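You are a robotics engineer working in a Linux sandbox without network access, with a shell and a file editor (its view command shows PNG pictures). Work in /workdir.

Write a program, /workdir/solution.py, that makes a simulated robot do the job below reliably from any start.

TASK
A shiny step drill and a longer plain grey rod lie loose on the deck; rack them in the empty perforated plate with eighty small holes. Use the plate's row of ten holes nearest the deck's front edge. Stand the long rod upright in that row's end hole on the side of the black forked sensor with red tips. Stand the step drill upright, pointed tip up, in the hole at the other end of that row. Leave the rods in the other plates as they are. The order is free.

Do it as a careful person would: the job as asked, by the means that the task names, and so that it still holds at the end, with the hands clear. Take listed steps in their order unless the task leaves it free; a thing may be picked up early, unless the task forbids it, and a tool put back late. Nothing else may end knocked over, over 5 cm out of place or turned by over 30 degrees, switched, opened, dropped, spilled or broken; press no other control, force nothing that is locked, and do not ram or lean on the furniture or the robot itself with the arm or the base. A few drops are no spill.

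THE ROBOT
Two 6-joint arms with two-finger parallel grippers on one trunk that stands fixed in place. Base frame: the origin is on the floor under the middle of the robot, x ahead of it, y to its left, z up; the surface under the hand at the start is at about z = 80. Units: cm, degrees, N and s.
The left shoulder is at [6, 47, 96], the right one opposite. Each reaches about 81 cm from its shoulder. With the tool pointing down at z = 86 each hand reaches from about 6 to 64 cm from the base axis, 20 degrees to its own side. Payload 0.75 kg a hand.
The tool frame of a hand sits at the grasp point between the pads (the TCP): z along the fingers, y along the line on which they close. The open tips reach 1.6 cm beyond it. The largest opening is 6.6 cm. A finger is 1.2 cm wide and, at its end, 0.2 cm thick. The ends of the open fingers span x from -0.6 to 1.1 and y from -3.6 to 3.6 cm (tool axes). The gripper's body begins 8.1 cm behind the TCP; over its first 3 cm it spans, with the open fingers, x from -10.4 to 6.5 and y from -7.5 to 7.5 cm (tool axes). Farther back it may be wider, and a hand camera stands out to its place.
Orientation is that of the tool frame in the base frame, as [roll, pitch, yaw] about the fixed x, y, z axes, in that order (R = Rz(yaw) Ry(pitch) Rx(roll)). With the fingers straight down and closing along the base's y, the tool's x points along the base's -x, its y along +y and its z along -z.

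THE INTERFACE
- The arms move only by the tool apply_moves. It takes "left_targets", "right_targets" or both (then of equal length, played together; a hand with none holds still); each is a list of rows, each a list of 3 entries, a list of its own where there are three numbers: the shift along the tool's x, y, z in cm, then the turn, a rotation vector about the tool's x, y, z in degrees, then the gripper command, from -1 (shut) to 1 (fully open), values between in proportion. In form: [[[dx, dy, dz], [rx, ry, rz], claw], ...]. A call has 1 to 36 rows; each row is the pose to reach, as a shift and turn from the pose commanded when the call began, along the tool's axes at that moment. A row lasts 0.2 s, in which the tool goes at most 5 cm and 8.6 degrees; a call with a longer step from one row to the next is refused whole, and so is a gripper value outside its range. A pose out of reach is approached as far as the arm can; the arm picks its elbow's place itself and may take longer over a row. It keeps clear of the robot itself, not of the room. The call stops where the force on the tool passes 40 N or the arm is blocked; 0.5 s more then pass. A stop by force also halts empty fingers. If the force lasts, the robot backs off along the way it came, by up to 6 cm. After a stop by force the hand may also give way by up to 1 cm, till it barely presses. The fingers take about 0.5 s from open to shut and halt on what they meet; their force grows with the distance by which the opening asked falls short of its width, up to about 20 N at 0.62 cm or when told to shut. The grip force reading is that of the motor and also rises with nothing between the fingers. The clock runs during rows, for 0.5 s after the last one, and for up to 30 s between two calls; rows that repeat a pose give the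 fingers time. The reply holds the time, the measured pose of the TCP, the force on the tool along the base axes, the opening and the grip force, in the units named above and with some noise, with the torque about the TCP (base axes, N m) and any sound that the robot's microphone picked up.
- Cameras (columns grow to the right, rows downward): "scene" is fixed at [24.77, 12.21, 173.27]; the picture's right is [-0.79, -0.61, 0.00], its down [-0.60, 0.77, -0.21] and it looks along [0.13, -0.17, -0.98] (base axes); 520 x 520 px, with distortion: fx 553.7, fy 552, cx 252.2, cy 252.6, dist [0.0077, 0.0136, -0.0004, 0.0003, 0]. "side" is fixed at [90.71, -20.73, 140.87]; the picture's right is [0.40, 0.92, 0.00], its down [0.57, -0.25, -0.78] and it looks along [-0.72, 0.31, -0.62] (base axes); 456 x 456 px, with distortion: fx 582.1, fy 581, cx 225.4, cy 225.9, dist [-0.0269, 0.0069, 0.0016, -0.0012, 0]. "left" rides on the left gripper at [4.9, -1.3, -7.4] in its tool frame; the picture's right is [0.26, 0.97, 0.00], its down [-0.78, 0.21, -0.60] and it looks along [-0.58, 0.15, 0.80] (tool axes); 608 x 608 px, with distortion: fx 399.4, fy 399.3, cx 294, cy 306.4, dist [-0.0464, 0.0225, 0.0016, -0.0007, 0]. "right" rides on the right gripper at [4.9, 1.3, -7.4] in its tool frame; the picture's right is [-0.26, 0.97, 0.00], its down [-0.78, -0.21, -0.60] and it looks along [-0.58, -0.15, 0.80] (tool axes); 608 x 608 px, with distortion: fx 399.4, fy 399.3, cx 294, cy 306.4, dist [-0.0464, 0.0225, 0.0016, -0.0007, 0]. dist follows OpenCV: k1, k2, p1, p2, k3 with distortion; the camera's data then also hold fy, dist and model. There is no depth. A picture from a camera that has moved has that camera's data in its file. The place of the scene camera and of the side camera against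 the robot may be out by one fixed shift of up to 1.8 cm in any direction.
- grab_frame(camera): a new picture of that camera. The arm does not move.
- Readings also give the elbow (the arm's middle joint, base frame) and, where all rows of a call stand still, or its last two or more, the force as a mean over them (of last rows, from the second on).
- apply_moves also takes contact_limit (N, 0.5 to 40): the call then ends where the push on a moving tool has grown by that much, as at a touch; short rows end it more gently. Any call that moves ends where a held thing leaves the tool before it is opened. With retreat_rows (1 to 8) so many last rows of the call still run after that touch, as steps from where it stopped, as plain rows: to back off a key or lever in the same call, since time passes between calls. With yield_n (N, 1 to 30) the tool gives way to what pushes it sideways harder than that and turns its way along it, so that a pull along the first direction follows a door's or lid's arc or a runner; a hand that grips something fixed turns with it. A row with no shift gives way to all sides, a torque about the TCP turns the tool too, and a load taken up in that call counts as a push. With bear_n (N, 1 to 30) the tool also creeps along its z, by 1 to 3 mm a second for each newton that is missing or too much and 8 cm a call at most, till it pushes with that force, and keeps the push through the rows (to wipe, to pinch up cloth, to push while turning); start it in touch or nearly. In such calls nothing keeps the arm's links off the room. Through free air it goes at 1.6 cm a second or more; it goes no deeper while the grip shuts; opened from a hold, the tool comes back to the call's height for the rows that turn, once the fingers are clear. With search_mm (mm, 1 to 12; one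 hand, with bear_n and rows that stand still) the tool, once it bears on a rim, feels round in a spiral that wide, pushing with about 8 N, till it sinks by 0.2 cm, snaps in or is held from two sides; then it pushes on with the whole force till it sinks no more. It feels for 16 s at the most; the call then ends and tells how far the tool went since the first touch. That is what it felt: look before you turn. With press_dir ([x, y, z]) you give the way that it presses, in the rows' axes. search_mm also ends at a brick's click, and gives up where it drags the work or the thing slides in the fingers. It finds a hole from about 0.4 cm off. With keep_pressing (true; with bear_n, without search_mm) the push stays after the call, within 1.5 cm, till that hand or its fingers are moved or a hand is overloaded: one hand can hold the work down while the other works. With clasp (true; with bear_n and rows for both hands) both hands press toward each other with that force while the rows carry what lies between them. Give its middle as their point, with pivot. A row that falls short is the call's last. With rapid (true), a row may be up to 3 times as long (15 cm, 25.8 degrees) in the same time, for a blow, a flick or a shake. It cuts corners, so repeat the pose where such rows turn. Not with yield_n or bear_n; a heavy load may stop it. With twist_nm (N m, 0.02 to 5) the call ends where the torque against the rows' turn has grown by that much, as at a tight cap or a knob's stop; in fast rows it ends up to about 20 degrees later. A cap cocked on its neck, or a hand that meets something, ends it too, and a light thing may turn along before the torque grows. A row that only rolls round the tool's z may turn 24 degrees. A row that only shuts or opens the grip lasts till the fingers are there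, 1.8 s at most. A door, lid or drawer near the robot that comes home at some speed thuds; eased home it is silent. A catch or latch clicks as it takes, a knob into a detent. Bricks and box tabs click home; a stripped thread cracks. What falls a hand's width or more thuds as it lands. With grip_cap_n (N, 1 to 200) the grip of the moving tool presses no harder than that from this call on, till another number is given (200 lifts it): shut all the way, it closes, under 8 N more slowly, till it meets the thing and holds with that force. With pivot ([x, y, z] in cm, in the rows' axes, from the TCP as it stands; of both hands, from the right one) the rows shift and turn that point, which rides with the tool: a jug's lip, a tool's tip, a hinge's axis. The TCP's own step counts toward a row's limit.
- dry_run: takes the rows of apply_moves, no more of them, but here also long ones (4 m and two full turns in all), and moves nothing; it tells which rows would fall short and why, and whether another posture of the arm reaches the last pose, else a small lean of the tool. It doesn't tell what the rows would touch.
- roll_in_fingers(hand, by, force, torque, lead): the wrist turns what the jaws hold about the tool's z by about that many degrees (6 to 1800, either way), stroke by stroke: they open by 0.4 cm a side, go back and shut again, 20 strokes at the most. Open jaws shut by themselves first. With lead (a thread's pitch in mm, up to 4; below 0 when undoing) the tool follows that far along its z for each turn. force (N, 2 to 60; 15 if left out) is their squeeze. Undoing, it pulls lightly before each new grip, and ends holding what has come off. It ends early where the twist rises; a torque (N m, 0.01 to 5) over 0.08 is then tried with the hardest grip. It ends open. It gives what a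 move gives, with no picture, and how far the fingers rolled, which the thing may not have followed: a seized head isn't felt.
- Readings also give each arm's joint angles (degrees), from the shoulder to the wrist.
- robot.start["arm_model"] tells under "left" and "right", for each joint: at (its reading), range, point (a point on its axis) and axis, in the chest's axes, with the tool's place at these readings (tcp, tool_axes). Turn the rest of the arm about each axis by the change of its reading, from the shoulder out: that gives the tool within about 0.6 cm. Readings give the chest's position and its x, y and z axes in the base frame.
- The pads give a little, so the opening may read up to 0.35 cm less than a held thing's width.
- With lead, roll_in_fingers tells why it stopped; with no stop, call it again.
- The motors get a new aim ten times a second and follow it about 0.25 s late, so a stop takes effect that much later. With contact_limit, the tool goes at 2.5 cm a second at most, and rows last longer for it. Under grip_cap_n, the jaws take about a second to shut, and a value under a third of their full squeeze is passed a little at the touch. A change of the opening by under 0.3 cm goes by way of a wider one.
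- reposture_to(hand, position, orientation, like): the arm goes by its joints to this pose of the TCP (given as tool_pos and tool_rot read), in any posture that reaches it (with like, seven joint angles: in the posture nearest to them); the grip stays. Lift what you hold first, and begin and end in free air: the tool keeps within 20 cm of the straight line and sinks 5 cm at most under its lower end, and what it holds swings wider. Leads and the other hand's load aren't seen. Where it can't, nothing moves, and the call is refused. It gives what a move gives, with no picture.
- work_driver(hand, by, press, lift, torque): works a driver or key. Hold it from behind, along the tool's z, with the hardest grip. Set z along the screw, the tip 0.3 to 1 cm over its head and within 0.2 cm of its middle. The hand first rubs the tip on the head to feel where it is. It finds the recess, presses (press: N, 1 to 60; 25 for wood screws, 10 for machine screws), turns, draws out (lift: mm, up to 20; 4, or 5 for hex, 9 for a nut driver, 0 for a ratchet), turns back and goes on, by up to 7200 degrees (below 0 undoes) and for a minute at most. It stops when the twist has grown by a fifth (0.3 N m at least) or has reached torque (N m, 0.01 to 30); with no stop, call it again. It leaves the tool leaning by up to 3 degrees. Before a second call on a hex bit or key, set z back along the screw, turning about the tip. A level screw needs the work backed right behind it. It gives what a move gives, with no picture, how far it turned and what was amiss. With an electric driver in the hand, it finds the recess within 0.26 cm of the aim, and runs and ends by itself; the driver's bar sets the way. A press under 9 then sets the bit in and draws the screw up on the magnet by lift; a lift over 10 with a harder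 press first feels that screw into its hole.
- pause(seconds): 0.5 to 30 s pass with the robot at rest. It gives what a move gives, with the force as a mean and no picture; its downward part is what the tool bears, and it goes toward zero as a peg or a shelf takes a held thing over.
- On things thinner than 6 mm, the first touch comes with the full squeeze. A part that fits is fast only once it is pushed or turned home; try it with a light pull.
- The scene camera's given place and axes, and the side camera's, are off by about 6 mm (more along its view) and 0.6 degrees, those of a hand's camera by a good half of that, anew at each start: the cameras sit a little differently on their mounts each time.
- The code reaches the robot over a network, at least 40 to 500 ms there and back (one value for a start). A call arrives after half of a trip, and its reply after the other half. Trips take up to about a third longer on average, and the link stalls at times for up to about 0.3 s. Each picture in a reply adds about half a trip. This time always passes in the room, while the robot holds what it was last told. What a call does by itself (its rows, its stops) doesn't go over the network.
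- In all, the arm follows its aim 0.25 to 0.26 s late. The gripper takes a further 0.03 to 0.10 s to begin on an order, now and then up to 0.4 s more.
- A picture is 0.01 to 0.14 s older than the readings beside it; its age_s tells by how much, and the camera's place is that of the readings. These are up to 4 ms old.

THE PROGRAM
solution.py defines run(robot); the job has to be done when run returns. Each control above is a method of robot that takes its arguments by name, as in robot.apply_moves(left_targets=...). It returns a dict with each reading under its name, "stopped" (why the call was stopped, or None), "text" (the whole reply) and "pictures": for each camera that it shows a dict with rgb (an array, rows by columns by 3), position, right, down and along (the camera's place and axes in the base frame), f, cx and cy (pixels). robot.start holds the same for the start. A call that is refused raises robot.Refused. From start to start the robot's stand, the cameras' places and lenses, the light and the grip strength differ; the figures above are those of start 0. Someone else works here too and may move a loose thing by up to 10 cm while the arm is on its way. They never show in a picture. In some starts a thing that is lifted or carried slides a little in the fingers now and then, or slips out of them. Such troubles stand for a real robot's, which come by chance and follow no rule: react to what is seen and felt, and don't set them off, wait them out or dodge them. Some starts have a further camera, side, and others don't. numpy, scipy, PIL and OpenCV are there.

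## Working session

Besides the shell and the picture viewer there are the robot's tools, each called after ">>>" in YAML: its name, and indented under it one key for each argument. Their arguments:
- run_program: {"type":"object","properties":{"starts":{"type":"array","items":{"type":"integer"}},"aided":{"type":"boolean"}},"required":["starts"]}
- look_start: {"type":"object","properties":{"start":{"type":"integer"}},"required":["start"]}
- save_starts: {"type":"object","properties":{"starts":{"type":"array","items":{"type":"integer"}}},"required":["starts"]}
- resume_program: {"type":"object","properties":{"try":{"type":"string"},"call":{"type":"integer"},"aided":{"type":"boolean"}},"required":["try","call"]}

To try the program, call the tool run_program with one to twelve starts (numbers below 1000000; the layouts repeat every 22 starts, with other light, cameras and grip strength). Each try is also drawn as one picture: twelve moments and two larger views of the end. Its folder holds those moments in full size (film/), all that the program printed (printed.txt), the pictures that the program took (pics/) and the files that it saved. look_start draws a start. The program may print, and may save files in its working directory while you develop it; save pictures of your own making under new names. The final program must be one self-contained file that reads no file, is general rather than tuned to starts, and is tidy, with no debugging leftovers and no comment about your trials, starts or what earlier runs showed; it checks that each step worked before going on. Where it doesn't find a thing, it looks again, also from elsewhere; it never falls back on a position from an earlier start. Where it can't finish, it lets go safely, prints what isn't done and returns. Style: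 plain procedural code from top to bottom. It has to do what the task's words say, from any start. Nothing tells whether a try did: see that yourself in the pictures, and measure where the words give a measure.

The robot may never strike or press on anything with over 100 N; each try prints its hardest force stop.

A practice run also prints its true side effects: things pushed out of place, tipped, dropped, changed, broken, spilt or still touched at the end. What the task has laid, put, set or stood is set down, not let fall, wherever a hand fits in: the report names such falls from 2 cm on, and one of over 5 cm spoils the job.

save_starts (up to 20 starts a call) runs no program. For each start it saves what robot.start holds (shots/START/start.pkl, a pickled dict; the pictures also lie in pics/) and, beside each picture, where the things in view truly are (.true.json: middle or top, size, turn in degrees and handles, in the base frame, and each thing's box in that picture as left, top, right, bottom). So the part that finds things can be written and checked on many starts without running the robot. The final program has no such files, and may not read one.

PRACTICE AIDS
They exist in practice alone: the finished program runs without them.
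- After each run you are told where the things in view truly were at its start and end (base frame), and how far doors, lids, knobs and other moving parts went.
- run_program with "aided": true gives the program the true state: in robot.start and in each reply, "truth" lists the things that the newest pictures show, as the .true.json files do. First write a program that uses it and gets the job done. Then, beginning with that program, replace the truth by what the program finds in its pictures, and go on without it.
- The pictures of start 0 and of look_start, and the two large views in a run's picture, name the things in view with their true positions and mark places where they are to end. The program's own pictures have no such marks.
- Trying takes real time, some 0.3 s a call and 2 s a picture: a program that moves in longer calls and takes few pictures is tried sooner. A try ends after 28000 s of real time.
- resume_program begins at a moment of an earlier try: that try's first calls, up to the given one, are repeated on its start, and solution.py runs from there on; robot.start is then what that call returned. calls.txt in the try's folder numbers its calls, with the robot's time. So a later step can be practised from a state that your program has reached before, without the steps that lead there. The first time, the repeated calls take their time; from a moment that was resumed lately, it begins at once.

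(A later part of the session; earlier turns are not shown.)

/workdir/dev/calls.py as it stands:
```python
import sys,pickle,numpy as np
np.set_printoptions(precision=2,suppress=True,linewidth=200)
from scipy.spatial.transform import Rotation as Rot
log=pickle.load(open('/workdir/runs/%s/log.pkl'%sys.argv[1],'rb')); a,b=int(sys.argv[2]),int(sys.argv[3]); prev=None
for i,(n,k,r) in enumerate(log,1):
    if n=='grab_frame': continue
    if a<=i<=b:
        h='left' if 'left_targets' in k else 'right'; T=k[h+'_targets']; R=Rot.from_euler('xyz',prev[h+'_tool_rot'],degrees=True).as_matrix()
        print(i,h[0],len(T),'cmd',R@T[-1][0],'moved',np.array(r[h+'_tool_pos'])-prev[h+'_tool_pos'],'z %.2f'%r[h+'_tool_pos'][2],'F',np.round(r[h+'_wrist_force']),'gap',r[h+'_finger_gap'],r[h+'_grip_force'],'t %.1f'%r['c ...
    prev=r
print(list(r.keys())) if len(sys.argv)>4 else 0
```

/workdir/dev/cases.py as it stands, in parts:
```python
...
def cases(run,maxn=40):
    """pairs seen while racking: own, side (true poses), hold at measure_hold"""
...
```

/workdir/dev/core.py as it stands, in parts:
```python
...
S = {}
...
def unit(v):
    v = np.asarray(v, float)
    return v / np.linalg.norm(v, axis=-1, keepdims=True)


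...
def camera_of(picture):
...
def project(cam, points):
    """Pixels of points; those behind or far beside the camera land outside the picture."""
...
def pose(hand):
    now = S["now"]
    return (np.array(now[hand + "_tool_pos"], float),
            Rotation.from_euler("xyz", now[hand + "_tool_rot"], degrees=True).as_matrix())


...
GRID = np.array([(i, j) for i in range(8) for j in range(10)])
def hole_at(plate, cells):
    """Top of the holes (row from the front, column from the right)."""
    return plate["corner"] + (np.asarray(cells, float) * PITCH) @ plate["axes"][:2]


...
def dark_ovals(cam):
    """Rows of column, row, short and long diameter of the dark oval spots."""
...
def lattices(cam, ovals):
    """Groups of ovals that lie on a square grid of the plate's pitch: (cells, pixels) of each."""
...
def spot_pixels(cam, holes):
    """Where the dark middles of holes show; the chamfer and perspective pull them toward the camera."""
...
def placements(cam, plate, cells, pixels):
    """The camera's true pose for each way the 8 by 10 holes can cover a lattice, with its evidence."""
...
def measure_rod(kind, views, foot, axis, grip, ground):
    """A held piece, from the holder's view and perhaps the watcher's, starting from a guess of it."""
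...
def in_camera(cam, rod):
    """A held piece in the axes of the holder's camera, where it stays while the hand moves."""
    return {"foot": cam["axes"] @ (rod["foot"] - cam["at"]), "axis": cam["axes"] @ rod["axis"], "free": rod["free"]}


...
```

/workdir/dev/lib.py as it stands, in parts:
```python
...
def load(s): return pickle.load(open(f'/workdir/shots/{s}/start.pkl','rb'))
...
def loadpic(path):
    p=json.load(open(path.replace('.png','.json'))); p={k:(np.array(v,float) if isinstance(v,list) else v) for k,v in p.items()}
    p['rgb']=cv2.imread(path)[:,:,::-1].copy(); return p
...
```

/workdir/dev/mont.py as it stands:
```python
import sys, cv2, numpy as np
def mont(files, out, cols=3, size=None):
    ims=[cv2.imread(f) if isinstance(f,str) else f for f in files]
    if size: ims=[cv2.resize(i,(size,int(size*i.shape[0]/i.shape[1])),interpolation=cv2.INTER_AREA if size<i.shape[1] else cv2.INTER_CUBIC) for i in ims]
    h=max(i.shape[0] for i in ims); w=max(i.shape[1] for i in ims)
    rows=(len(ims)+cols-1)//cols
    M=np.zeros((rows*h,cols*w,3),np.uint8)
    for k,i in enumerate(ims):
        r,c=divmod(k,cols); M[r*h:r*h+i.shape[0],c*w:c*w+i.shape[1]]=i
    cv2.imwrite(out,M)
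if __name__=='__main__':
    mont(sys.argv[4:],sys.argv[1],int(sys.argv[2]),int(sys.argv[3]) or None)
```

```bash
cd /workdir && grep -v "pick look\|shut" runs/016_start1/notes.txt | cut -c1-90; python3 - <<'EOF'
import cv2,glob,os,sys,numpy as np
sys.path.insert(0,'dev'); from mont import mont
F=sorted(glob.glob('runs/016_start1/close*.png'))
mont([(255*(cv2.imread(f)[100:400,150:450]/255.)**0.55).astype(np.uint8) for f in F],'/tmp/m2.png',3,500)
EOF
```

```text
 14  25.0 touch -0.29 | [30.13, 0.45, 81.18] F[ 1 -4 1] gap 3.58 q[ 73 40 85 -38 52 -84]
 16  30.8 lifted | [29.98, 0.81, 90.3] F[ 1 -2 -10] gap 1.04 q[ 73 32 80 -32 65 -94]
 17  30.8 hold [ 4.71 -0.12 4.09] [-0.85 0. -0.52] free 5.41 clear 1.00 end -0.02 1.13
 17  30.8 force 15.5
 21  42.6 close 0 [290.41 214.99] | [35.4, -1.56, 99.24] F[ 5 -15 -5] gap 1.04 q[ 67 16 10
 28  64.3 touch -0.19 | [30.66, 1.42, 81.21] F[-2 0 13] gap 1.06 q[ 73 39 86 -38 54 -79]
 45  98.0 touch -0.24 | [30.68, 1.15, 81.16] F[-2 0 12] gap 3.62 q[ 72 40 85 -37 54 -82]
 47 104.6 lifted | [30.57, 1.82, 88.64] F[ 0 0 -11] gap 1.06 q[ 72 33 80 -32 65 -92]
 48 104.6 hold [ 4.77 -0.09 4.07] [-0.85 0. -0.52] free 5.44 clear 1.00 end -0.02 0.86
 48 104.6 force 15.2
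 52 116.2 close 1 [291.68 211.15] | [35.31, -1.64, 99.32] F[ 6 -16 -5] gap 1.06 q[ 67 16 1
 59 137.9 touch -0.10 | [30.78, 1.37, 81.3] F[ 1 -1 0] gap 1.06 q[ 72 40 85 -38 54 -80]
 77 173.5 touch -0.27 | [30.95, 1.14, 81.2] F[-2 2 1] gap 3.56 q[ 72 40 84 -37 54 -82]
 79 179.4 lifted | [30.79, 1.53, 90.32] F[ 0 3 -11] gap 1.06 q[ 72 32 78 -32 67 -92]
 80 179.4 hold [ 4.75 -0.09 4.09] [-0.85 0. -0.53] free 5.45 clear 1.00 end -0.02 0.85
 80 179.4 force 16.8
 84 191.3 close 2 [290.21 218.56] | [35.36, -1.76, 99.32] F[ 5 -14 -6] gap 1.06 q[ 67 17 1
 90 211.6 touch -0.18 | [30.75, 1.66, 81.22] F[ 0 -1 11] gap 1.06 q[ 72 39 86 -38 54 -80]
108 246.2 touch -0.20 | [30.87, 1.68, 81.2] F[-1 4 1] gap 3.62 q[ 72 39 86 -38 53 -82]
110 253.1 STOP stopped in row 11 (left hand): the held thing left the tool; the commanded 
110 253.1 lifted | [30.77, 2.01, 90.68] F[-1 2 -1] gap 0.0 q[ 72 30 81 -32 66 -92]
124 281.4 touch -0.28 | [30.98, 3.04, 81.19] F[ 0 -4 1] gap 3.55 q[ 71 36 91 -39 50 -82]
126 287.2 STOP stopped in row 11 (left hand): the held thing left the tool; the commanded 
126 287.2 lifted | [30.89, 3.37, 90.7] F[ 0 -1 0] gap 0.0 q[ 71 28 86 -33 62 -93]
140 316.5 touch -0.30 | [31.16, 4.18, 81.23] F[ 2 -3 1] gap 3.62 q[ 71 34 95 -41 47 -82]
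142 322.3 lifted | [30.92, 4.7, 90.4] F[ 0 1 -12] gap 1.03 q[ 71 25 90 -33 60 -94]
143 322.3 hold [ 4.83 -0.08 4.04] [-0.86 0. -0.51] free 5.48 clear 1.00 end -0.02 0.93
143 322.3 force 15.3
150 347.0 touch 0.05 | [30.75, 1.31, 81.45] F[-1 2 12] gap 1.06 q[ 73 39 86 -39 53 -79]
167 380.7 touch -0.35 | [30.75, 2.21, 81.18] F[-3 -1 14] gap 3.64 q[ 72 38 88 -39 52 -81]
169 387.7 STOP stopped in row 11 (left hand): the held thing left the tool; the commanded 
169 387.7 lifted | [30.62, 2.73, 89.14] F[ 2 -6 3] gap 0.0 q[ 72 30 84 -33 63 -91]
184 417.9 touch -0.27 | [30.7, 3.98, 81.2] F[-3 -2 14] gap 3.62 q[ 71 35 93 -40 49 -80]
186 424.5 lifted | [30.5, 4.77, 88.8] F[ 0 1 -12] gap 1.06 q[ 71 28 90 -33 61 -91]
187 424.5 hold [ 4.68 -0.09 4.05] [-0.85 0. -0.52] free 5.37 clear 1.00 end -0.02 0.91
187 424.5 force 14.5
193 442.8 STOP stopped in row 6 (left hand): the held thing left the tool; the commanded p
210 477.2 touch -0.28 | [31.32, 1.59, 81.19] F[-3 0 14] gap 3.55 q[ 72 40 84 -37 54 -82]
212 483.6 lifted | [31.1, 2.19, 88.49] F[ -1 2 -11] gap 1.04 q[ 72 33 80 -32 66 -92]
213 483.6 hold [ 4.87 -0.06 4.2 ] [-0.85 -0. -0.53] free 5.61 clear 1.00 end -0.02 0.86
213 483.6 force 16.1
220 508.5 touch -0.10 | [30.73, 1.31, 81.3] F[ 1 -4 0] gap 1.04 q[ 73 40 85 -38 54 -79]
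237 541.8 touch -0.29 | [30.9, 1.13, 81.18] F[0 1 1] gap 3.58 q[ 72 40 84 -38 53 -82]
239 547.6 lifted | [30.75, 1.42, 90.26] F[ -1 2 -10] gap 1.06 q[ 72 32 79 -32 66 -92]
240 547.6 hold [ 4.84 -0.1 4.17] [-0.85 0.01 -0.53] free 5.57 clear 1.00 end -0.02 0.89
240 547.6 force 16.1
247 572.2 touch -0.23 | [30.57, 1.74, 81.17] F[-1 3 -1] gap 1.06 q[ 73 39 85 -38 54 -80]
264 606.3 touch -0.21 | [30.77, 1.56, 81.19] F[-1 0 -2] gap 3.58 q[ 72 39 86 -38 53 -82]
266 612.1 lifted | [30.58, 1.93, 90.39] F[ -1 2 -11] gap 1.06 q[ 72 31 81 -32 66 -92]
267 612.1 hold [ 4.73 -0.1 4.17] [-0.86 0. -0.51] free 5.46 clear 1.00 end -0.02 0.86
267 612.1 force 16.1
274 636.6 touch -0.02 | [30.72, 1.35, 81.38] F[ 0 -3 -1] gap 1.06 q[ 73 39 85 -38 54 -80]
292 671.3 touch -0.26 | [30.75, 1.21, 81.21] F[ 1 -3 2] gap 3.65 q[ 72 40 85 -37 54 -82]
294 677.2 lifted | [30.59, 1.58, 90.19] F[ 0 2 -13] gap 1.06 q[ 72 32 80 -32 66 -92]
295 677.2 hold [ 4.87 -0.09 4.21] [-0.85 0. -0.53] free 5.61 clear 1.00 end -0.02 0.88
295 677.2 force 14.8
297 685.1 STOP stopped in row 13 (left hand): the held thing left the tool; the commanded 
```

View /tmp/m2.png

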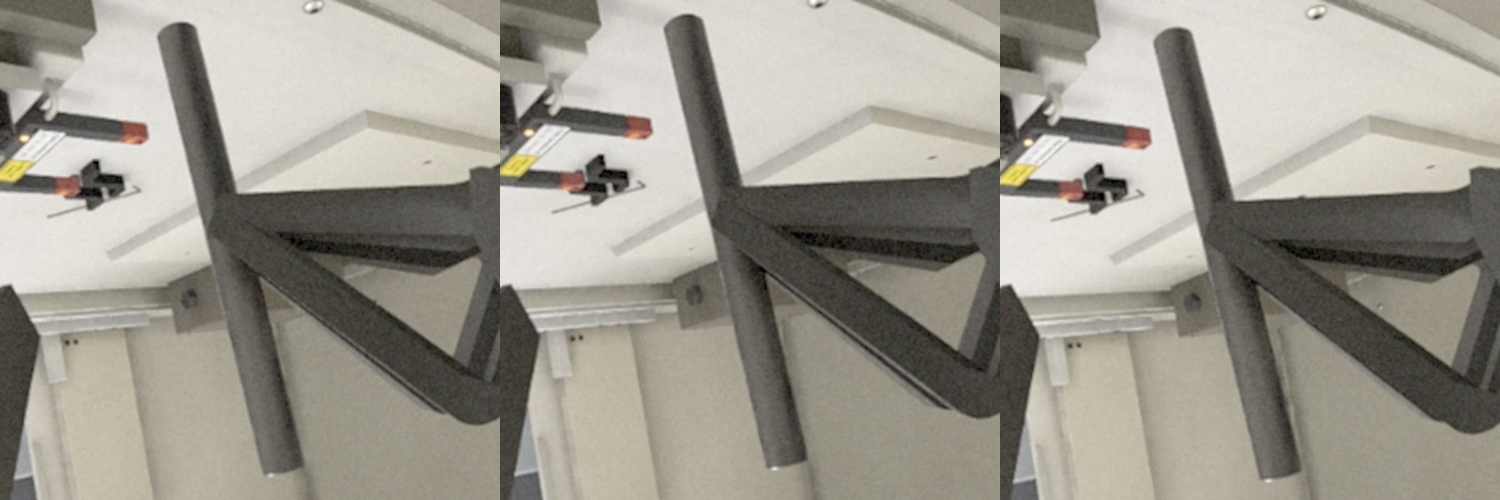

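```bash
cd /workdir && python3 dev/calls.py 016_start1 188 195; python3 dev/calls.py 016_start1 294 298;  python3 dev/calls.py 016_start1 109 110; python3 dev/calls.py 016_start1 169 169; tail -3 runs/016_start1/notes.txt | cut -c1-250
```

```text
188 l 18 cmd [ 2.91 -3.73  5.95] moved [ 2.91 -4.01  6.53] z 95.33 F [  5. -18.  -4.] gap 1.06 15.1 t 429.2  
189 l 12 cmd [ 1.94 -2.49  3.97] moved [ 2.02 -2.43  3.9 ] z 99.23 F [  6. -17.  -5.] gap 1.06 14.5 t 432.3  
190 l 18 cmd [-2.99  2.09 -3.38] moved [-2.91  2.47 -1.72] z 97.51 F [-4. 17. -4.] gap 1.06 14.9 t 436.6  
191 l 13 cmd [-2.16  1.51 -2.44] moved [-2.31  1.33 -2.44] z 95.07 F [-6. 20. -4.] gap 1.06 14.9 t 440.0  
192 l 2 cmd [ 0.05 -0.14 -1.17] moved [ 0.12 -0.14 -1.23] z 93.84 F [-6. 20. -4.] gap 1.06 14.7 t 441.1  
193 l 8 cmd [-0.05 -0.05 -8.44] moved [ 0.18 -0.15 -3.7 ] z 90.14 F [-2.  7. -7.] gap 0.0 6.0 t 442.8 stopped in row 6 (left hand): the held thing left the tool; the comman 
194 l 4 cmd [0. 0. 0.] moved [ 0.01 -0.01  0.09] z 90.23 F [ 0. -2. -5.] gap 3.01 0.1 t 444.5  
195 l 7 cmd [-0. -0. 12.] moved [ 0.   -0.01 11.34] z 101.57 F [ 0.  3. -9.] gap 3.01 0.1 t 446.6  
294 l 11 cmd [-0.  0. 11.] moved [-0.15  0.37  8.96] z 90.19 F [ -0.   2. -13.] gap 1.06 14.8 t 677.2  
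296 l 18 cmd [ 2.76 -1.76  4.95] moved [ 2.68 -2.03  5.56] z 95.75 F [  6. -20.  -4.] gap 1.06 15.1 t 681.9  
297 l 13 cmd [ 1.99 -1.27  3.58] moved [ 1.75 -1.02  3.55] z 99.30 F [-0.  5. -1.] gap 0.04 0.1 t 685.1 stopped in row 13 (left hand): the held thing left the tool; the comma 
298 l 1 cmd [0. 0. 0.] moved [-0.01  0.01  0.  ] z 99.30 F [-1.  4. -1.] gap 0.04 0.1 t 686.0  
109 l 4 cmd [0. 0. 0.] moved [-0.01  0.01  0.  ] z 81.20 F [-2.  8. -1.] gap 1.04 16.6 t 249.1  
110 l 11 cmd [-0. -0. 11.] moved [-0.09  0.32  9.48] z 90.68 F [-1.  2. -1.] gap 0.0 25.3 t 253.1 stopped in row 11 (left hand): the held thing left the tool; the comma 
169 l 11 cmd [-0. -0. 11.] moved [-0.2   0.46  7.95] z 89.14 F [ 2. -6.  3.] gap 0.0 3.3 t 387.7 stopped in row 11 (left hand): the held thing left the tool; the comma 
295 677.2 hold [ 4.87 -0.09 4.21] [-0.85 0. -0.53] free 5.61 clear 1.00 end -0.02 0.88
295 677.2 force 14.8
297 685.1 STOP stopped in row 13 (left hand): the held thing left the tool; the commanded pose is now the measured one | [35.02, -1.47, 99.3] F[ 0 5 -1] gap 0.04 q[ 68 17 101 -77 28 81]
```

```bash
cd /workdir && python3 - <<'EOF'
import cv2,sys,numpy as np
sys.path.insert(0,'dev'); from mont import mont
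P='runs/013_start1/pics/'
def g(n,x,y): 
    im=cv2.imread(P+n+'.png')[y-45:y+45,x-45:x+45].astype(np.float32); im=cv2.GaussianBlur(im,(0,0),0.7)
    return np.clip((im-12)*4.5,0,255).astype(np.uint8)
L=[g('184_right',355,352),g('197_right',305,310),g('201_right',305,305),g('204_right',303,305),g('207_right',300,305)]
mont(L,'/tmp/m.png',5,300)
EOF
```

```text
(no output)
```

View /tmp/m.png

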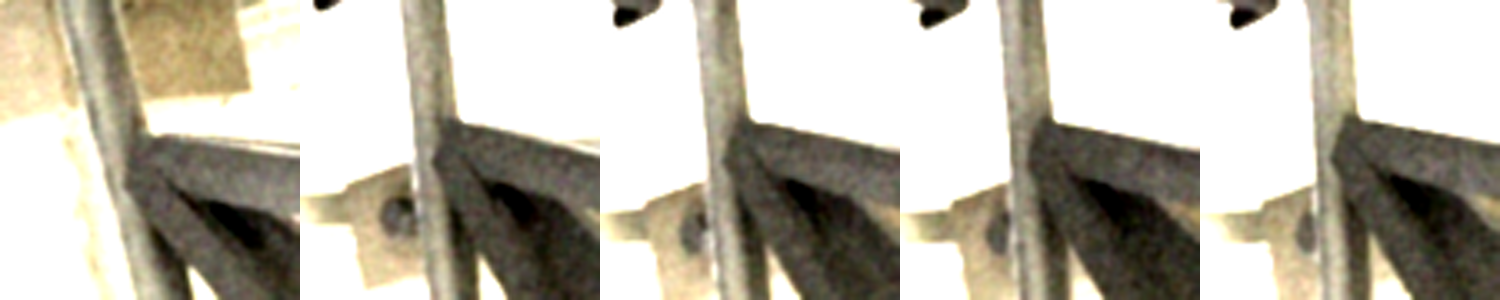

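```bash
cd /workdir/dev && cat > t23.py <<'EOF'
from cases import *
run='../runs/012_start1'
log=pickle.load(open(run+'/log.pkl','rb')); pics=sorted((f for f in glob.glob(run+'/pics/*.png') if not os.path.basename(f).startswith('000')),key=lambda f:int(os.path.basename(f).split('_')[0]))
idx=[i for i,l in enumerate(log) if l[0]=='grab_frame']; P=dict(zip(idx,pics)); print(len(idx),len(pics))
k=0
for line in open(run+'/notes.txt'):
    w=line.split(); i=int(w[0])
    if w[2]=='rod': break
    if w[2]=='hold':
        S['now']=[l[2] for l in log[:i] if l[0]!='grab_frame'][-1]; 
        if i-1 not in P: break
        cam=camera_of(loadpic(P[i-1])); p,R=pose('right'); v=[float(x) for x in re.findall(r'-?\d+\.?\d*',line.split('hold')[1])]
        hold=in_camera(cam,{'foot':p+R@v[:3],'axis':unit(R@v[3:6]),'free':v[6]}); k=0; print('\nhold',end=' ')
    if w[2]=='foot' and i-2 in P:
        k+=1
        if k%13==1:
            cam=camera_of(loadpic(P[i-2])); f=cam['at']+hold['foot']@cam['axes']; a=hold['axis']@cam['axes']
            r=measure_rod('drill',[cam],f,a,f+hold['free']*a,70); print(np.round(project(cam,r['foot'])-project(cam,f)).astype(int),np.round(project(cam,r['foot']+8.2*r['axis'])-project(cam,f+8.2*a)).astype(int),end=' | ')
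EOF
python3 t23.py
```

```text
919 919

hold [1 2] [ 1 -2] | [-1 -1] [ 3 -5] | [-1  0] [ 3 -2] | [0 4] [5 1] | [ 0 -1] [-3  0] | 
hold [0 3] [-1 -7] | [-1  1] [ 1 -5] | [-1  2] [ 3 -2] | [ 0 -2] [-1  2] | [0 0] [-4 -2] | 
hold [-3 -3] [ 2 -7] | [-2  0] [ -1 -12] | [-4 -5] [ 3 -8] | [-4 -4] [ 6 -7] | [-3 -8] [-2 -5] | 
hold [-1  0] [ 4 -2] | [-2 -1] [ 4 -3] | [-3  0] [ 6 -3] | [ 5 32] [5 2] | [-1 -1] [0 2] | 
hold [2 6] [-3 -6] | [ 0 -2] [ 0 -3] | [ 0 -1] [ 1 -1] | [ 1 -2] [-1  6] | [ 0 -3] [-4 -6] | 
hold [ 3 11] [ 1 -7] | [2 6] [ 2 -7] | [ 2 10] [6 2] | [ 2 10] [9 2] | [3 6] [-1  3] | 
hold [1 2] [ -2 -10] | [2 3] [ 0 -5] | [0 1] [ 2 -5] | [0 3] [ 4 -3] | [ 1 -1] [-3 -3] | 
hold [2 7] [-1 -9] | [1 5] [ 3 -4] | [1 5] [ 4 -5] | [1 8] [ 7 -4] | [1 2] [-1 -1] | 
```

```bash
cd /workdir && for s in 3 4 6; do echo S$s; grep "foot\|hold\|sink" runs/013_start$s/notes.txt | sed 's/free //; s/clear //; s/elbow /e/; s/ gap.*//; s/| \[.*F/F/; s/end [-0-9.]* //' | awk '{$2="";$3=substr($3,1,1); printf "%s;%s", $0, (NR%2==0)?"\n":""}' | tr -s ' ' | cut -c1-170; done | head -75
```

```text
S3
14 h [ 4.01 -0.25 3.74] [-0.88 -0.01 -0.47] 4.60 1.00 1.66;22 f [-4.12 -1. 2.84] lean [ 1.7 -4. ] 4.73 0.65 2.56 n26/75 e49;
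25 f [-0.18 0.15 0.6 ] lean [4.4 0.9] 4.83 0.79 2.17 n28/74 e24;28 f [-0.05 0.02 2.44] lean [ 5.6 -0.3] 4.67 0.68 2.61 n21/75 e38;
31 f [0. 0.04 1.72] lean [ 4.5 -0.7] 4.69 0.70 2.52 n26/74 e41;34 f [-0. 0.06 1.05] lean [ 3.3 -0.2] 4.70 0.74 2.39 n28/75 e41;
37 f [-0.13 -0.06 0.8 ] lean [5.6 0.1] 4.70 0.76 2.60 n29/75 e40;40 f [0.06 0.07 0.8 ] lean [ 3. -0.] 4.69 0.78 2.52 n29/75 e41;
43 f [-0.11 -0.15 0.33] lean [4.9 0.5] 4.50 0.76 0.90 n33/74 e41;46 f [-0.21 -0. 0.75] lean [3.9 0.2] 4.72 0.74 2.51 n29/75 e40;
49 f [-0.03 0. 0.45] lean [4.9 0.1] 4.75 0.83 2.40 n28/75 e40;52 f [ 0.03 -0.01 -0.16] lean [ 5.3 -0.3] 4.71 0.83 0.93 n32/74 e42;
55 f [ 0.03 0.01 -0.25] lean [ 5.7 -0.4] 4.72 0.81 0.89 n32/74 e42;58 f [ 0.01 -0.01 -0.63] lean [ 5.8 -0.5] 4.72 0.81 0.91 n32/74 e42;
61 f [-0.07 0. -1.2 ] lean [ 6. -0.6] 4.66 0.78 1.02 n33/74 e42;61 s [ 0.37 -0.21 3.44] depth 1.20 F[-18 -26 -1];
64 f [-0.06 0.01 -1.39] lean [ 5.1 -1.1] 4.71 0.76 1.04 n31/74 e43;64 s [ 0.3 -0.21 3.3 ] depth 1.39 F[6 7 6];
67 f [-0.07 0.04 -1.53] lean [ 5.1 -1.5] 4.64 0.72 0.99 n28/74 e43;67 s [ 0.28 -0.21 3.1 ] depth 1.53 F[ 0 -3 6];
70 f [-0.08 0.05 -2.4 ] lean [ 1.6 -0.4] 4.72 0.66 0.96 n21/74 e44;70 s [ 0.05 -0.01 2.32] depth 2.40 F[-3 -7 3];
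94 h [4.51 0.15 4.08] [-0.87 0. -0.5 ] 5.22 1.00 1.25;102 f [-5.02 -1.82 2.88] lean [0.4 3. ] 5.26 0.85 2.76 n58/52 e92;
105 f [ 0.45 -0.18 2.69] lean [3.3 0.4] 5.29 0.80 2.78 n38/55 e77;108 f [-0.28 -0.04 0.55] lean [ 4.9 -0.1] 5.34 0.77 2.43 n52/53 e79;
111 f [0.18 0.08 0.95] lean [2.8 0. ] 5.30 0.86 2.66 n47/54 e79;114 f [-0.05 -0.01 0.79] lean [ 5. -0.3] 5.32 0.87 2.83 n50/55 e77;
117 f [-0.11 0.05 -0.09] lean [ 5.5 -0.2] 5.31 0.88 1.18 n48/54 e78;120 f [-0.06 0.07 -0.81] lean [ 5.8 -0.4] 5.30 0.90 1.15 n49/51 e78;
123 f [-0.09 0.09 -1.2 ] lean [ 5.8 -0.3] 5.38 0.87 1.25 n44/48 e79;123 s [ 0.46 -0.03 4.15] depth 1.20 F[ 6 -5 4];
126 f [-0.14 0.07 -1.59] lean [5.2 0.3] 5.20 0.82 1.12 n38/54 e80;126 s [0.34 0.03 3.58] depth 1.59 F[ 4 -2 4];
129 f [-0.33 0.06 -2.11] lean [6.5 0.7] 5.21 0.82 0.43 n28/51 e81;129 s [0.11 0.08 3.07] depth 2.11 F[ 0 -1 4];
132 f [-0.2 0.08 -2.38] lean [ 3.8 -0. ] 5.19 0.85 1.04 n25/52 e81;132 s [0.15 0.05 2.8 ] depth 2.38 F[ 2 -3 6];
S4
15 h [ 4.07 -0.12 3.64] [-0.87 -0.01 -0.49] 4.61 1.00 1.33;23 f [-3.72 -1.23 1.95] lean [1.8 2.1] 4.68 0.58 2.15 n36/77 e80;
26 f [-0.06 0.47 2.29] lean [ 4.7 -0.9] 4.64 0.71 2.25 n21/77 e72;29 f [-0.02 -0.02 0.76] lean [ 4.4 -0.1] 4.59 0.72 2.14 n28/76 e74;
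32 f [ 0.1 -0.05 0.29] lean [ 3.5 -0.4] 4.38 0.71 0.67 n29/75 e75;35 f [ 0.12 -0.05 0.28] lean [3.3 0.2] 4.40 0.72 0.61 n29/75 e75;
38 f [ 0.13 -0.06 0.34] lean [3.8 0.7] 4.37 0.65 0.68 n28/75 e75;41 f [-0.12 -0.25 0.31] lean [4.9 1.5] 4.37 0.73 0.73 n33/75 e74;
44 f [-0.26 0.24 1.4 ] lean [ 6.4 -1.2] 4.61 0.69 2.07 n25/76 e74;47 f [0.02 0.01 0.89] lean [ 4.4 -0. ] 4.67 0.66 2.04 n25/76 e75;
50 f [-0.18 0.04 0.65] lean [ 4.9 -0.3] 4.64 0.64 2.18 n28/76 e75;53 f [ 0.06 -0.05 1. ] lean [4.4 0.3] 4.61 0.72 2.21 n25/76 e75;
56 f [-0.01 0.01 0.76] lean [ 4.3 -0.2] 4.59 0.63 2.12 n27/76 e75;59 f [ 0.09 -0.02 0.25] lean [2.2 0.4] 4.42 0.68 0.57 n27/75 e76;
62 f [ 0.09 -0.02 0.3 ] lean [3.2 0.4] 4.35 0.56 0.62 n28/75 e76;65 f [ 0.09 -0.02 0.3 ] lean [3.6 0.2] 4.38 0.62 0.71 n28/75 e76;
68 f [-0.09 -0.02 -1.2 ] lean [ 4.6 -0.1] 4.88 0.61 0.69 n26/75 e76;71 f [-0.05 0.17 2.65] lean [ 4.1 -0.4] 4.59 0.59 2.29 n16/76 e74;
74 f [-0.05 0.04 1.18] lean [ 5. -0.6] 4.60 0.65 2.29 n25/76 e75;77 f [-0. -0.03 -0.24] lean [ 3.7 -0.2] 4.64 0.69 0.60 n31/75 e76;
80 f [ 0.02 -0.03 -0.71] lean [ 3.9 -0.3] 4.61 0.66 0.64 n27/75 e76;83 f [-0.05 -0. -1.23] lean [ 3.4 -0.4] 4.62 0.63 0.85 n26/75 e76;
83 s [ 0.19 -0.12 3.39] depth 1.23 F[1 2 4];86 f [-0.05 -0. -1.61] lean [ 3. -0.2] 4.68 0.57 0.84 n21/75 e77;
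86 s [ 0.16 -0.1 3.06] depth 1.61 F[3 2 6];89 f [-0.06 0.01 -2.06] lean [ 3.2 -0.4] 4.62 0.50 0.85 n15/75 e77;
89 s [ 0.17 -0.1 2.56] depth 2.06 F[3 0 4];92 f [-0.06 0.01 -2.4 ] lean [ 2.9 -0.7] 4.59 0.57 0.85 n12/75 e77;
92 s [ 0.14 -0.1 2.18] depth 2.40 F[3 3 6];124 h [4.88 0.08 3.88] [-0.88 -0. -0.48] 5.44 1.00 1.23;
131 f [-4.82 -1.17 3.69] lean [1.8 0. ] 5.47 0.84 2.59 n49/58 e64;134 f [ 0.27 -0.22 2.52] lean [4.1 0.8] 5.53 0.84 2.25 n35/64 e49;
137 f [-0.06 -0. 0.79] lean [4.1 0.1] 5.65 0.83 2.30 n43/58 e52;140 f [-0.02 0.07 -0.39] lean [ 4.2 -0.1] 5.58 0.79 0.93 n42/57 e52;
143 f [-0.08 0.08 -0.92] lean [4.1 0.2] 5.50 0.79 1.01 n42/56 e54;143 s [0.33 0.04 4.57] depth 0.92 F[ 7 -9 3];
146 f [-0.14 0.09 -1.55] lean [3. 0.1] 5.51 0.79 1.02 n32/62 e55;146 s [0.16 0.07 3.96] depth 1.55 F[ 5 -4 3];
149 f [ 0.19 0.1 -1.95] lean [-5.1 -0.4] 5.69 0.75 0.47 n30/58 e55;149 s [0.09 0.07 3.69] depth 1.82 F[ 4 -4 4];
152 f [ 0.02 0.09 -2.48] lean [-1.2 -0. ] 5.59 0.81 1.31 n22/54 e56;152 s [-0.08 0.11 3.11] depth 2.48 F[ 5 -5 4];
S6
15 h [4.65 0.05 3.4 ] [-0.86 -0.01 -0.5 ] 5.00 1.00 1.18;23 f [-4.84 -0.5 3.07] lean [-1.5 -2.3] 5.04 0.66 2.11 n26/72 e51;
26 f [-0.02 0.05 1.29] lean [ 4.9 -0.2] 5.11 0.79 2.06 n23/72 e32;29 f [-0.1 0.14 1.33] lean [ 4. -0.3] 5.04 0.82 2.11 n23/72 e33;
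32 f [-0.04 -0.05 0.75] lean [4.5 0.2] 5.00 0.81 2.15 n24/72 e34;35 f [-0.01 -0.02 0.02] lean [ 4.6 -0.3] 4.98 0.83 0.66 n26/71 e35;
38 f [ 0.01 -0.04 -0.47] lean [ 4.5 -0.2] 4.98 0.82 0.69 n26/71 e36;41 f [-0.04 -0.04 -1.21] lean [ 4.4 -0.4] 5.10 0.86 0.79 n30/70 e37;
41 s [ 0.3 -0.21 3.88] depth 1.21 F[4 6 4];44 f [-0.06 0. -1.41] lean [ 4.2 -0.8] 4.95 0.80 0.82 n30/70 e37;
44 s [ 0.26 -0.18 3.53] depth 1.41 F[-5 -9 2];47 f [-0.08 0.02 -1.78] lean [ 4.3 -1. ] 5.00 0.78 0.82 n27/70 e38;
47 s [ 0.25 -0.18 3.2 ] depth 1.78 F[-5 -9 3];50 f [-0.08 0.08 -2.09] lean [ 3.6 -1.5] 5.01 0.72 0.84 n24/70 e38;
50 s [ 0.2 -0.15 2.9 ] depth 2.09 F[3 2 6];53 f [-0.1 0.08 -2.43] lean [ 3. -1.4] 4.97 0.65 0.79 n20/70 e39;
53 s [ 0.14 -0.1 2.53] depth 2.43 F[8 8 8];77 h [ 4.84 -0.02 3.07] [-0.88 0.01 -0.48] 5.01 0.99 1.10;
85 f [-5.08 -1.9 3.63] lean [2. 4.] 4.84 0.71 2.34 n52/60 e91;88 f [ 0.34 -0.3 2.38] lean [3.4 1.3] 4.97 0.77 2.00 n34/60 e79;
91 f [-0.07 0.1 0.91] lean [ 3.5 -1.1] 4.94 0.76 2.48 n44/59 e80;94 f [ 0.13 -0.02 0.84] lean [4. 0.2] 4.93 0.78 2.57 nNone/61 e79;
97 f [-0.14 0.05 0.74] lean [4.7 0. ] 4.98 0.77 2.42 nNone/59 e79;100 f [-0.12 -0.13 0.72] lean [4.5 0.1] 4.94 0.81 2.41 nNone/58 e79;
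103 f [0.07 0.01 0.92] lean [ 4.4 -0. ] 4.90 0.74 2.56 nNone/61 e79;106 f [-0.16 0.1 0.76] lean [ 4.8 -0.3] 4.96 0.79 2.49 nNone/58 e79;
109 f [-0.08 -0.07 0.76] lean [4.4 0. ] 4.89 0.82 2.38 nNone/55 e79;112 f [-0.02 -0.02 -0.28] lean [4.9 0.2] 4.96 0.82 0.96 n43/59 e80;
115 f [ 0.01 0.01 -0.63] lean [5.2 0.2] 4.93 0.85 0.91 n43/55 e80;118 f [-0.09 0.1 -1.02] lean [5.6 0.2] 4.97 0.86 0.92 n40/56 e81;
118 s [0.41 0.04 3.92] depth 1.02 F[ 3 -4 5];121 f [-0.27 0.1 -1.55] lean [6.9 0.7] 4.95 0.80 0.30 n31/53 e82;
121 s [0.12 0.12 3.41] depth 1.53 F[ 4 -5 5];124 f [-0.3 0.13 -2.16] lean [6.5 0.2] 4.98 0.80 0.29 n23/56 e82;
124 s [-0.01 0.13 2.81] depth 2.13 F[ 4 -3 5];127 f [-0.13 0.16 -2.33] lean [ 3.3 -0.2] 4.80 0.92 0.73 n20/59 e82;
127 s [0.17 0.11 2.46] depth 2.33 F[ 3 -3 6];130 f [-0.07 0.11 -2.39] lean [ 1.6 -0.6] 4.81 0.87 1.02 n20/59 e82;
130 s [0.07 0.04 2.42] depth 2.39 F[1 1 8];
```

```bash
cd /workdir/dev && cat > t24.py <<'EOF'
from cases import *
from mont import mont
L=[cv2.imread('../runs/013_start0/pics/102_left.png')]
for run in sys.argv[1:]:
  for c in cases(run):
    if len(c['views'])<2: continue
    v=c['views'][0]
    if v.get('matched') is None:
        cam={k:x for k,x in v.items()}; ov=dark_ovals(cam); La=lattices(cam,ov)
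        op=sorted([(round(s-(np.linalg.norm(o['at']-cam['at'])/0.8)**2/2,1),round(s,1),round(np.linalg.norm(o['at']-cam['at']),2)) for ce,px in sorted(La,key=lambda g:-len(g[0]))[:3] for s,o in placements(cam,c['plate'],ce,px)],reverse=True)[:3]
        print(c['name'],len(ov),[len(l[0]) for l in La],np.array(op).tolist())
        if len(L)<6 and (len(L)<3 or c['name'][:10]!=last):
            im=v['rgb'][:,:,::-1].copy(); last=c['name'][:10]
            for u,w,a,b in ov: cv2.circle(im,(int(u),int(w)),3,(0,0,255),-1)
            for u,w in spot_pixels(v,hole_at(c['plate'],GRID)): cv2.circle(im,(int(u),int(w)),2,(0,255,0),-1)
            L.append(im)
mont([i[:400] for i in L],'/tmp/m.png',3,500)
EOF
python3 t24.py ../runs/013_start6 ../runs/013_start1 ../runs/013_start5 ../runs/013_start0
```

```text
013_start6 112_left.png 58 [46, 46] [[28.6, 28.600000381469727, 0.02], [28.6, 28.600000381469727, 0.02], [27.8, 30.0, 1.7]]
013_start6 115_left.png 53 [47] [[28.8, 28.799999237060547, 0.12], [28.1, 30.299999237060547, 1.68], [24.0, 26.299999237060547, 1.72]]
013_start6 118_left.png 59 [46] [[29.2, 29.200000762939453, 0.03], [28.4, 30.700000762939453, 1.72], [24.4, 26.700000762939453, 1.73]]
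013_start6 122_left.png 55 [47] [[28.9, 28.899999618530273, 0.03], [27.9, 30.200000762939453, 1.7], [24.1, 26.399999618530273, 1.72]]
013_start6 125_left.png 52 [46] [[30.2, 30.200000762939453, 0.03], [29.4, 31.600000381469727, 1.71], [25.3, 27.700000762939453, 1.73]]
013_start6 128_left.png 60 [47, 47] [[29.4, 29.399999618530273, 0.06], [29.4, 29.399999618530273, 0.06], [28.6, 30.899999618530273, 1.72]]
013_start1 196_left.png 65 [50] [[32.9, 32.900001525878906, 0.02], [32.1, 34.400001525878906, 1.72], [28.3, 30.700000762939453, 1.72]]
013_start1 200_left.png 64 [49, 49] [[33.0, 33.0, 0.04], [33.0, 33.0, 0.04], [32.1, 34.5, 1.74]]
013_start1 203_left.png 66 [49, 49] [[32.7, 32.70000076293945, 0.02], [32.7, 32.70000076293945, 0.02], [31.9, 34.20000076293945, 1.72]]
013_start1 206_left.png 63 [48] [[31.6, 31.600000381469727, 0.04], [30.8, 33.099998474121094, 1.71], [26.7, 29.100000381469727, 1.77]]
```

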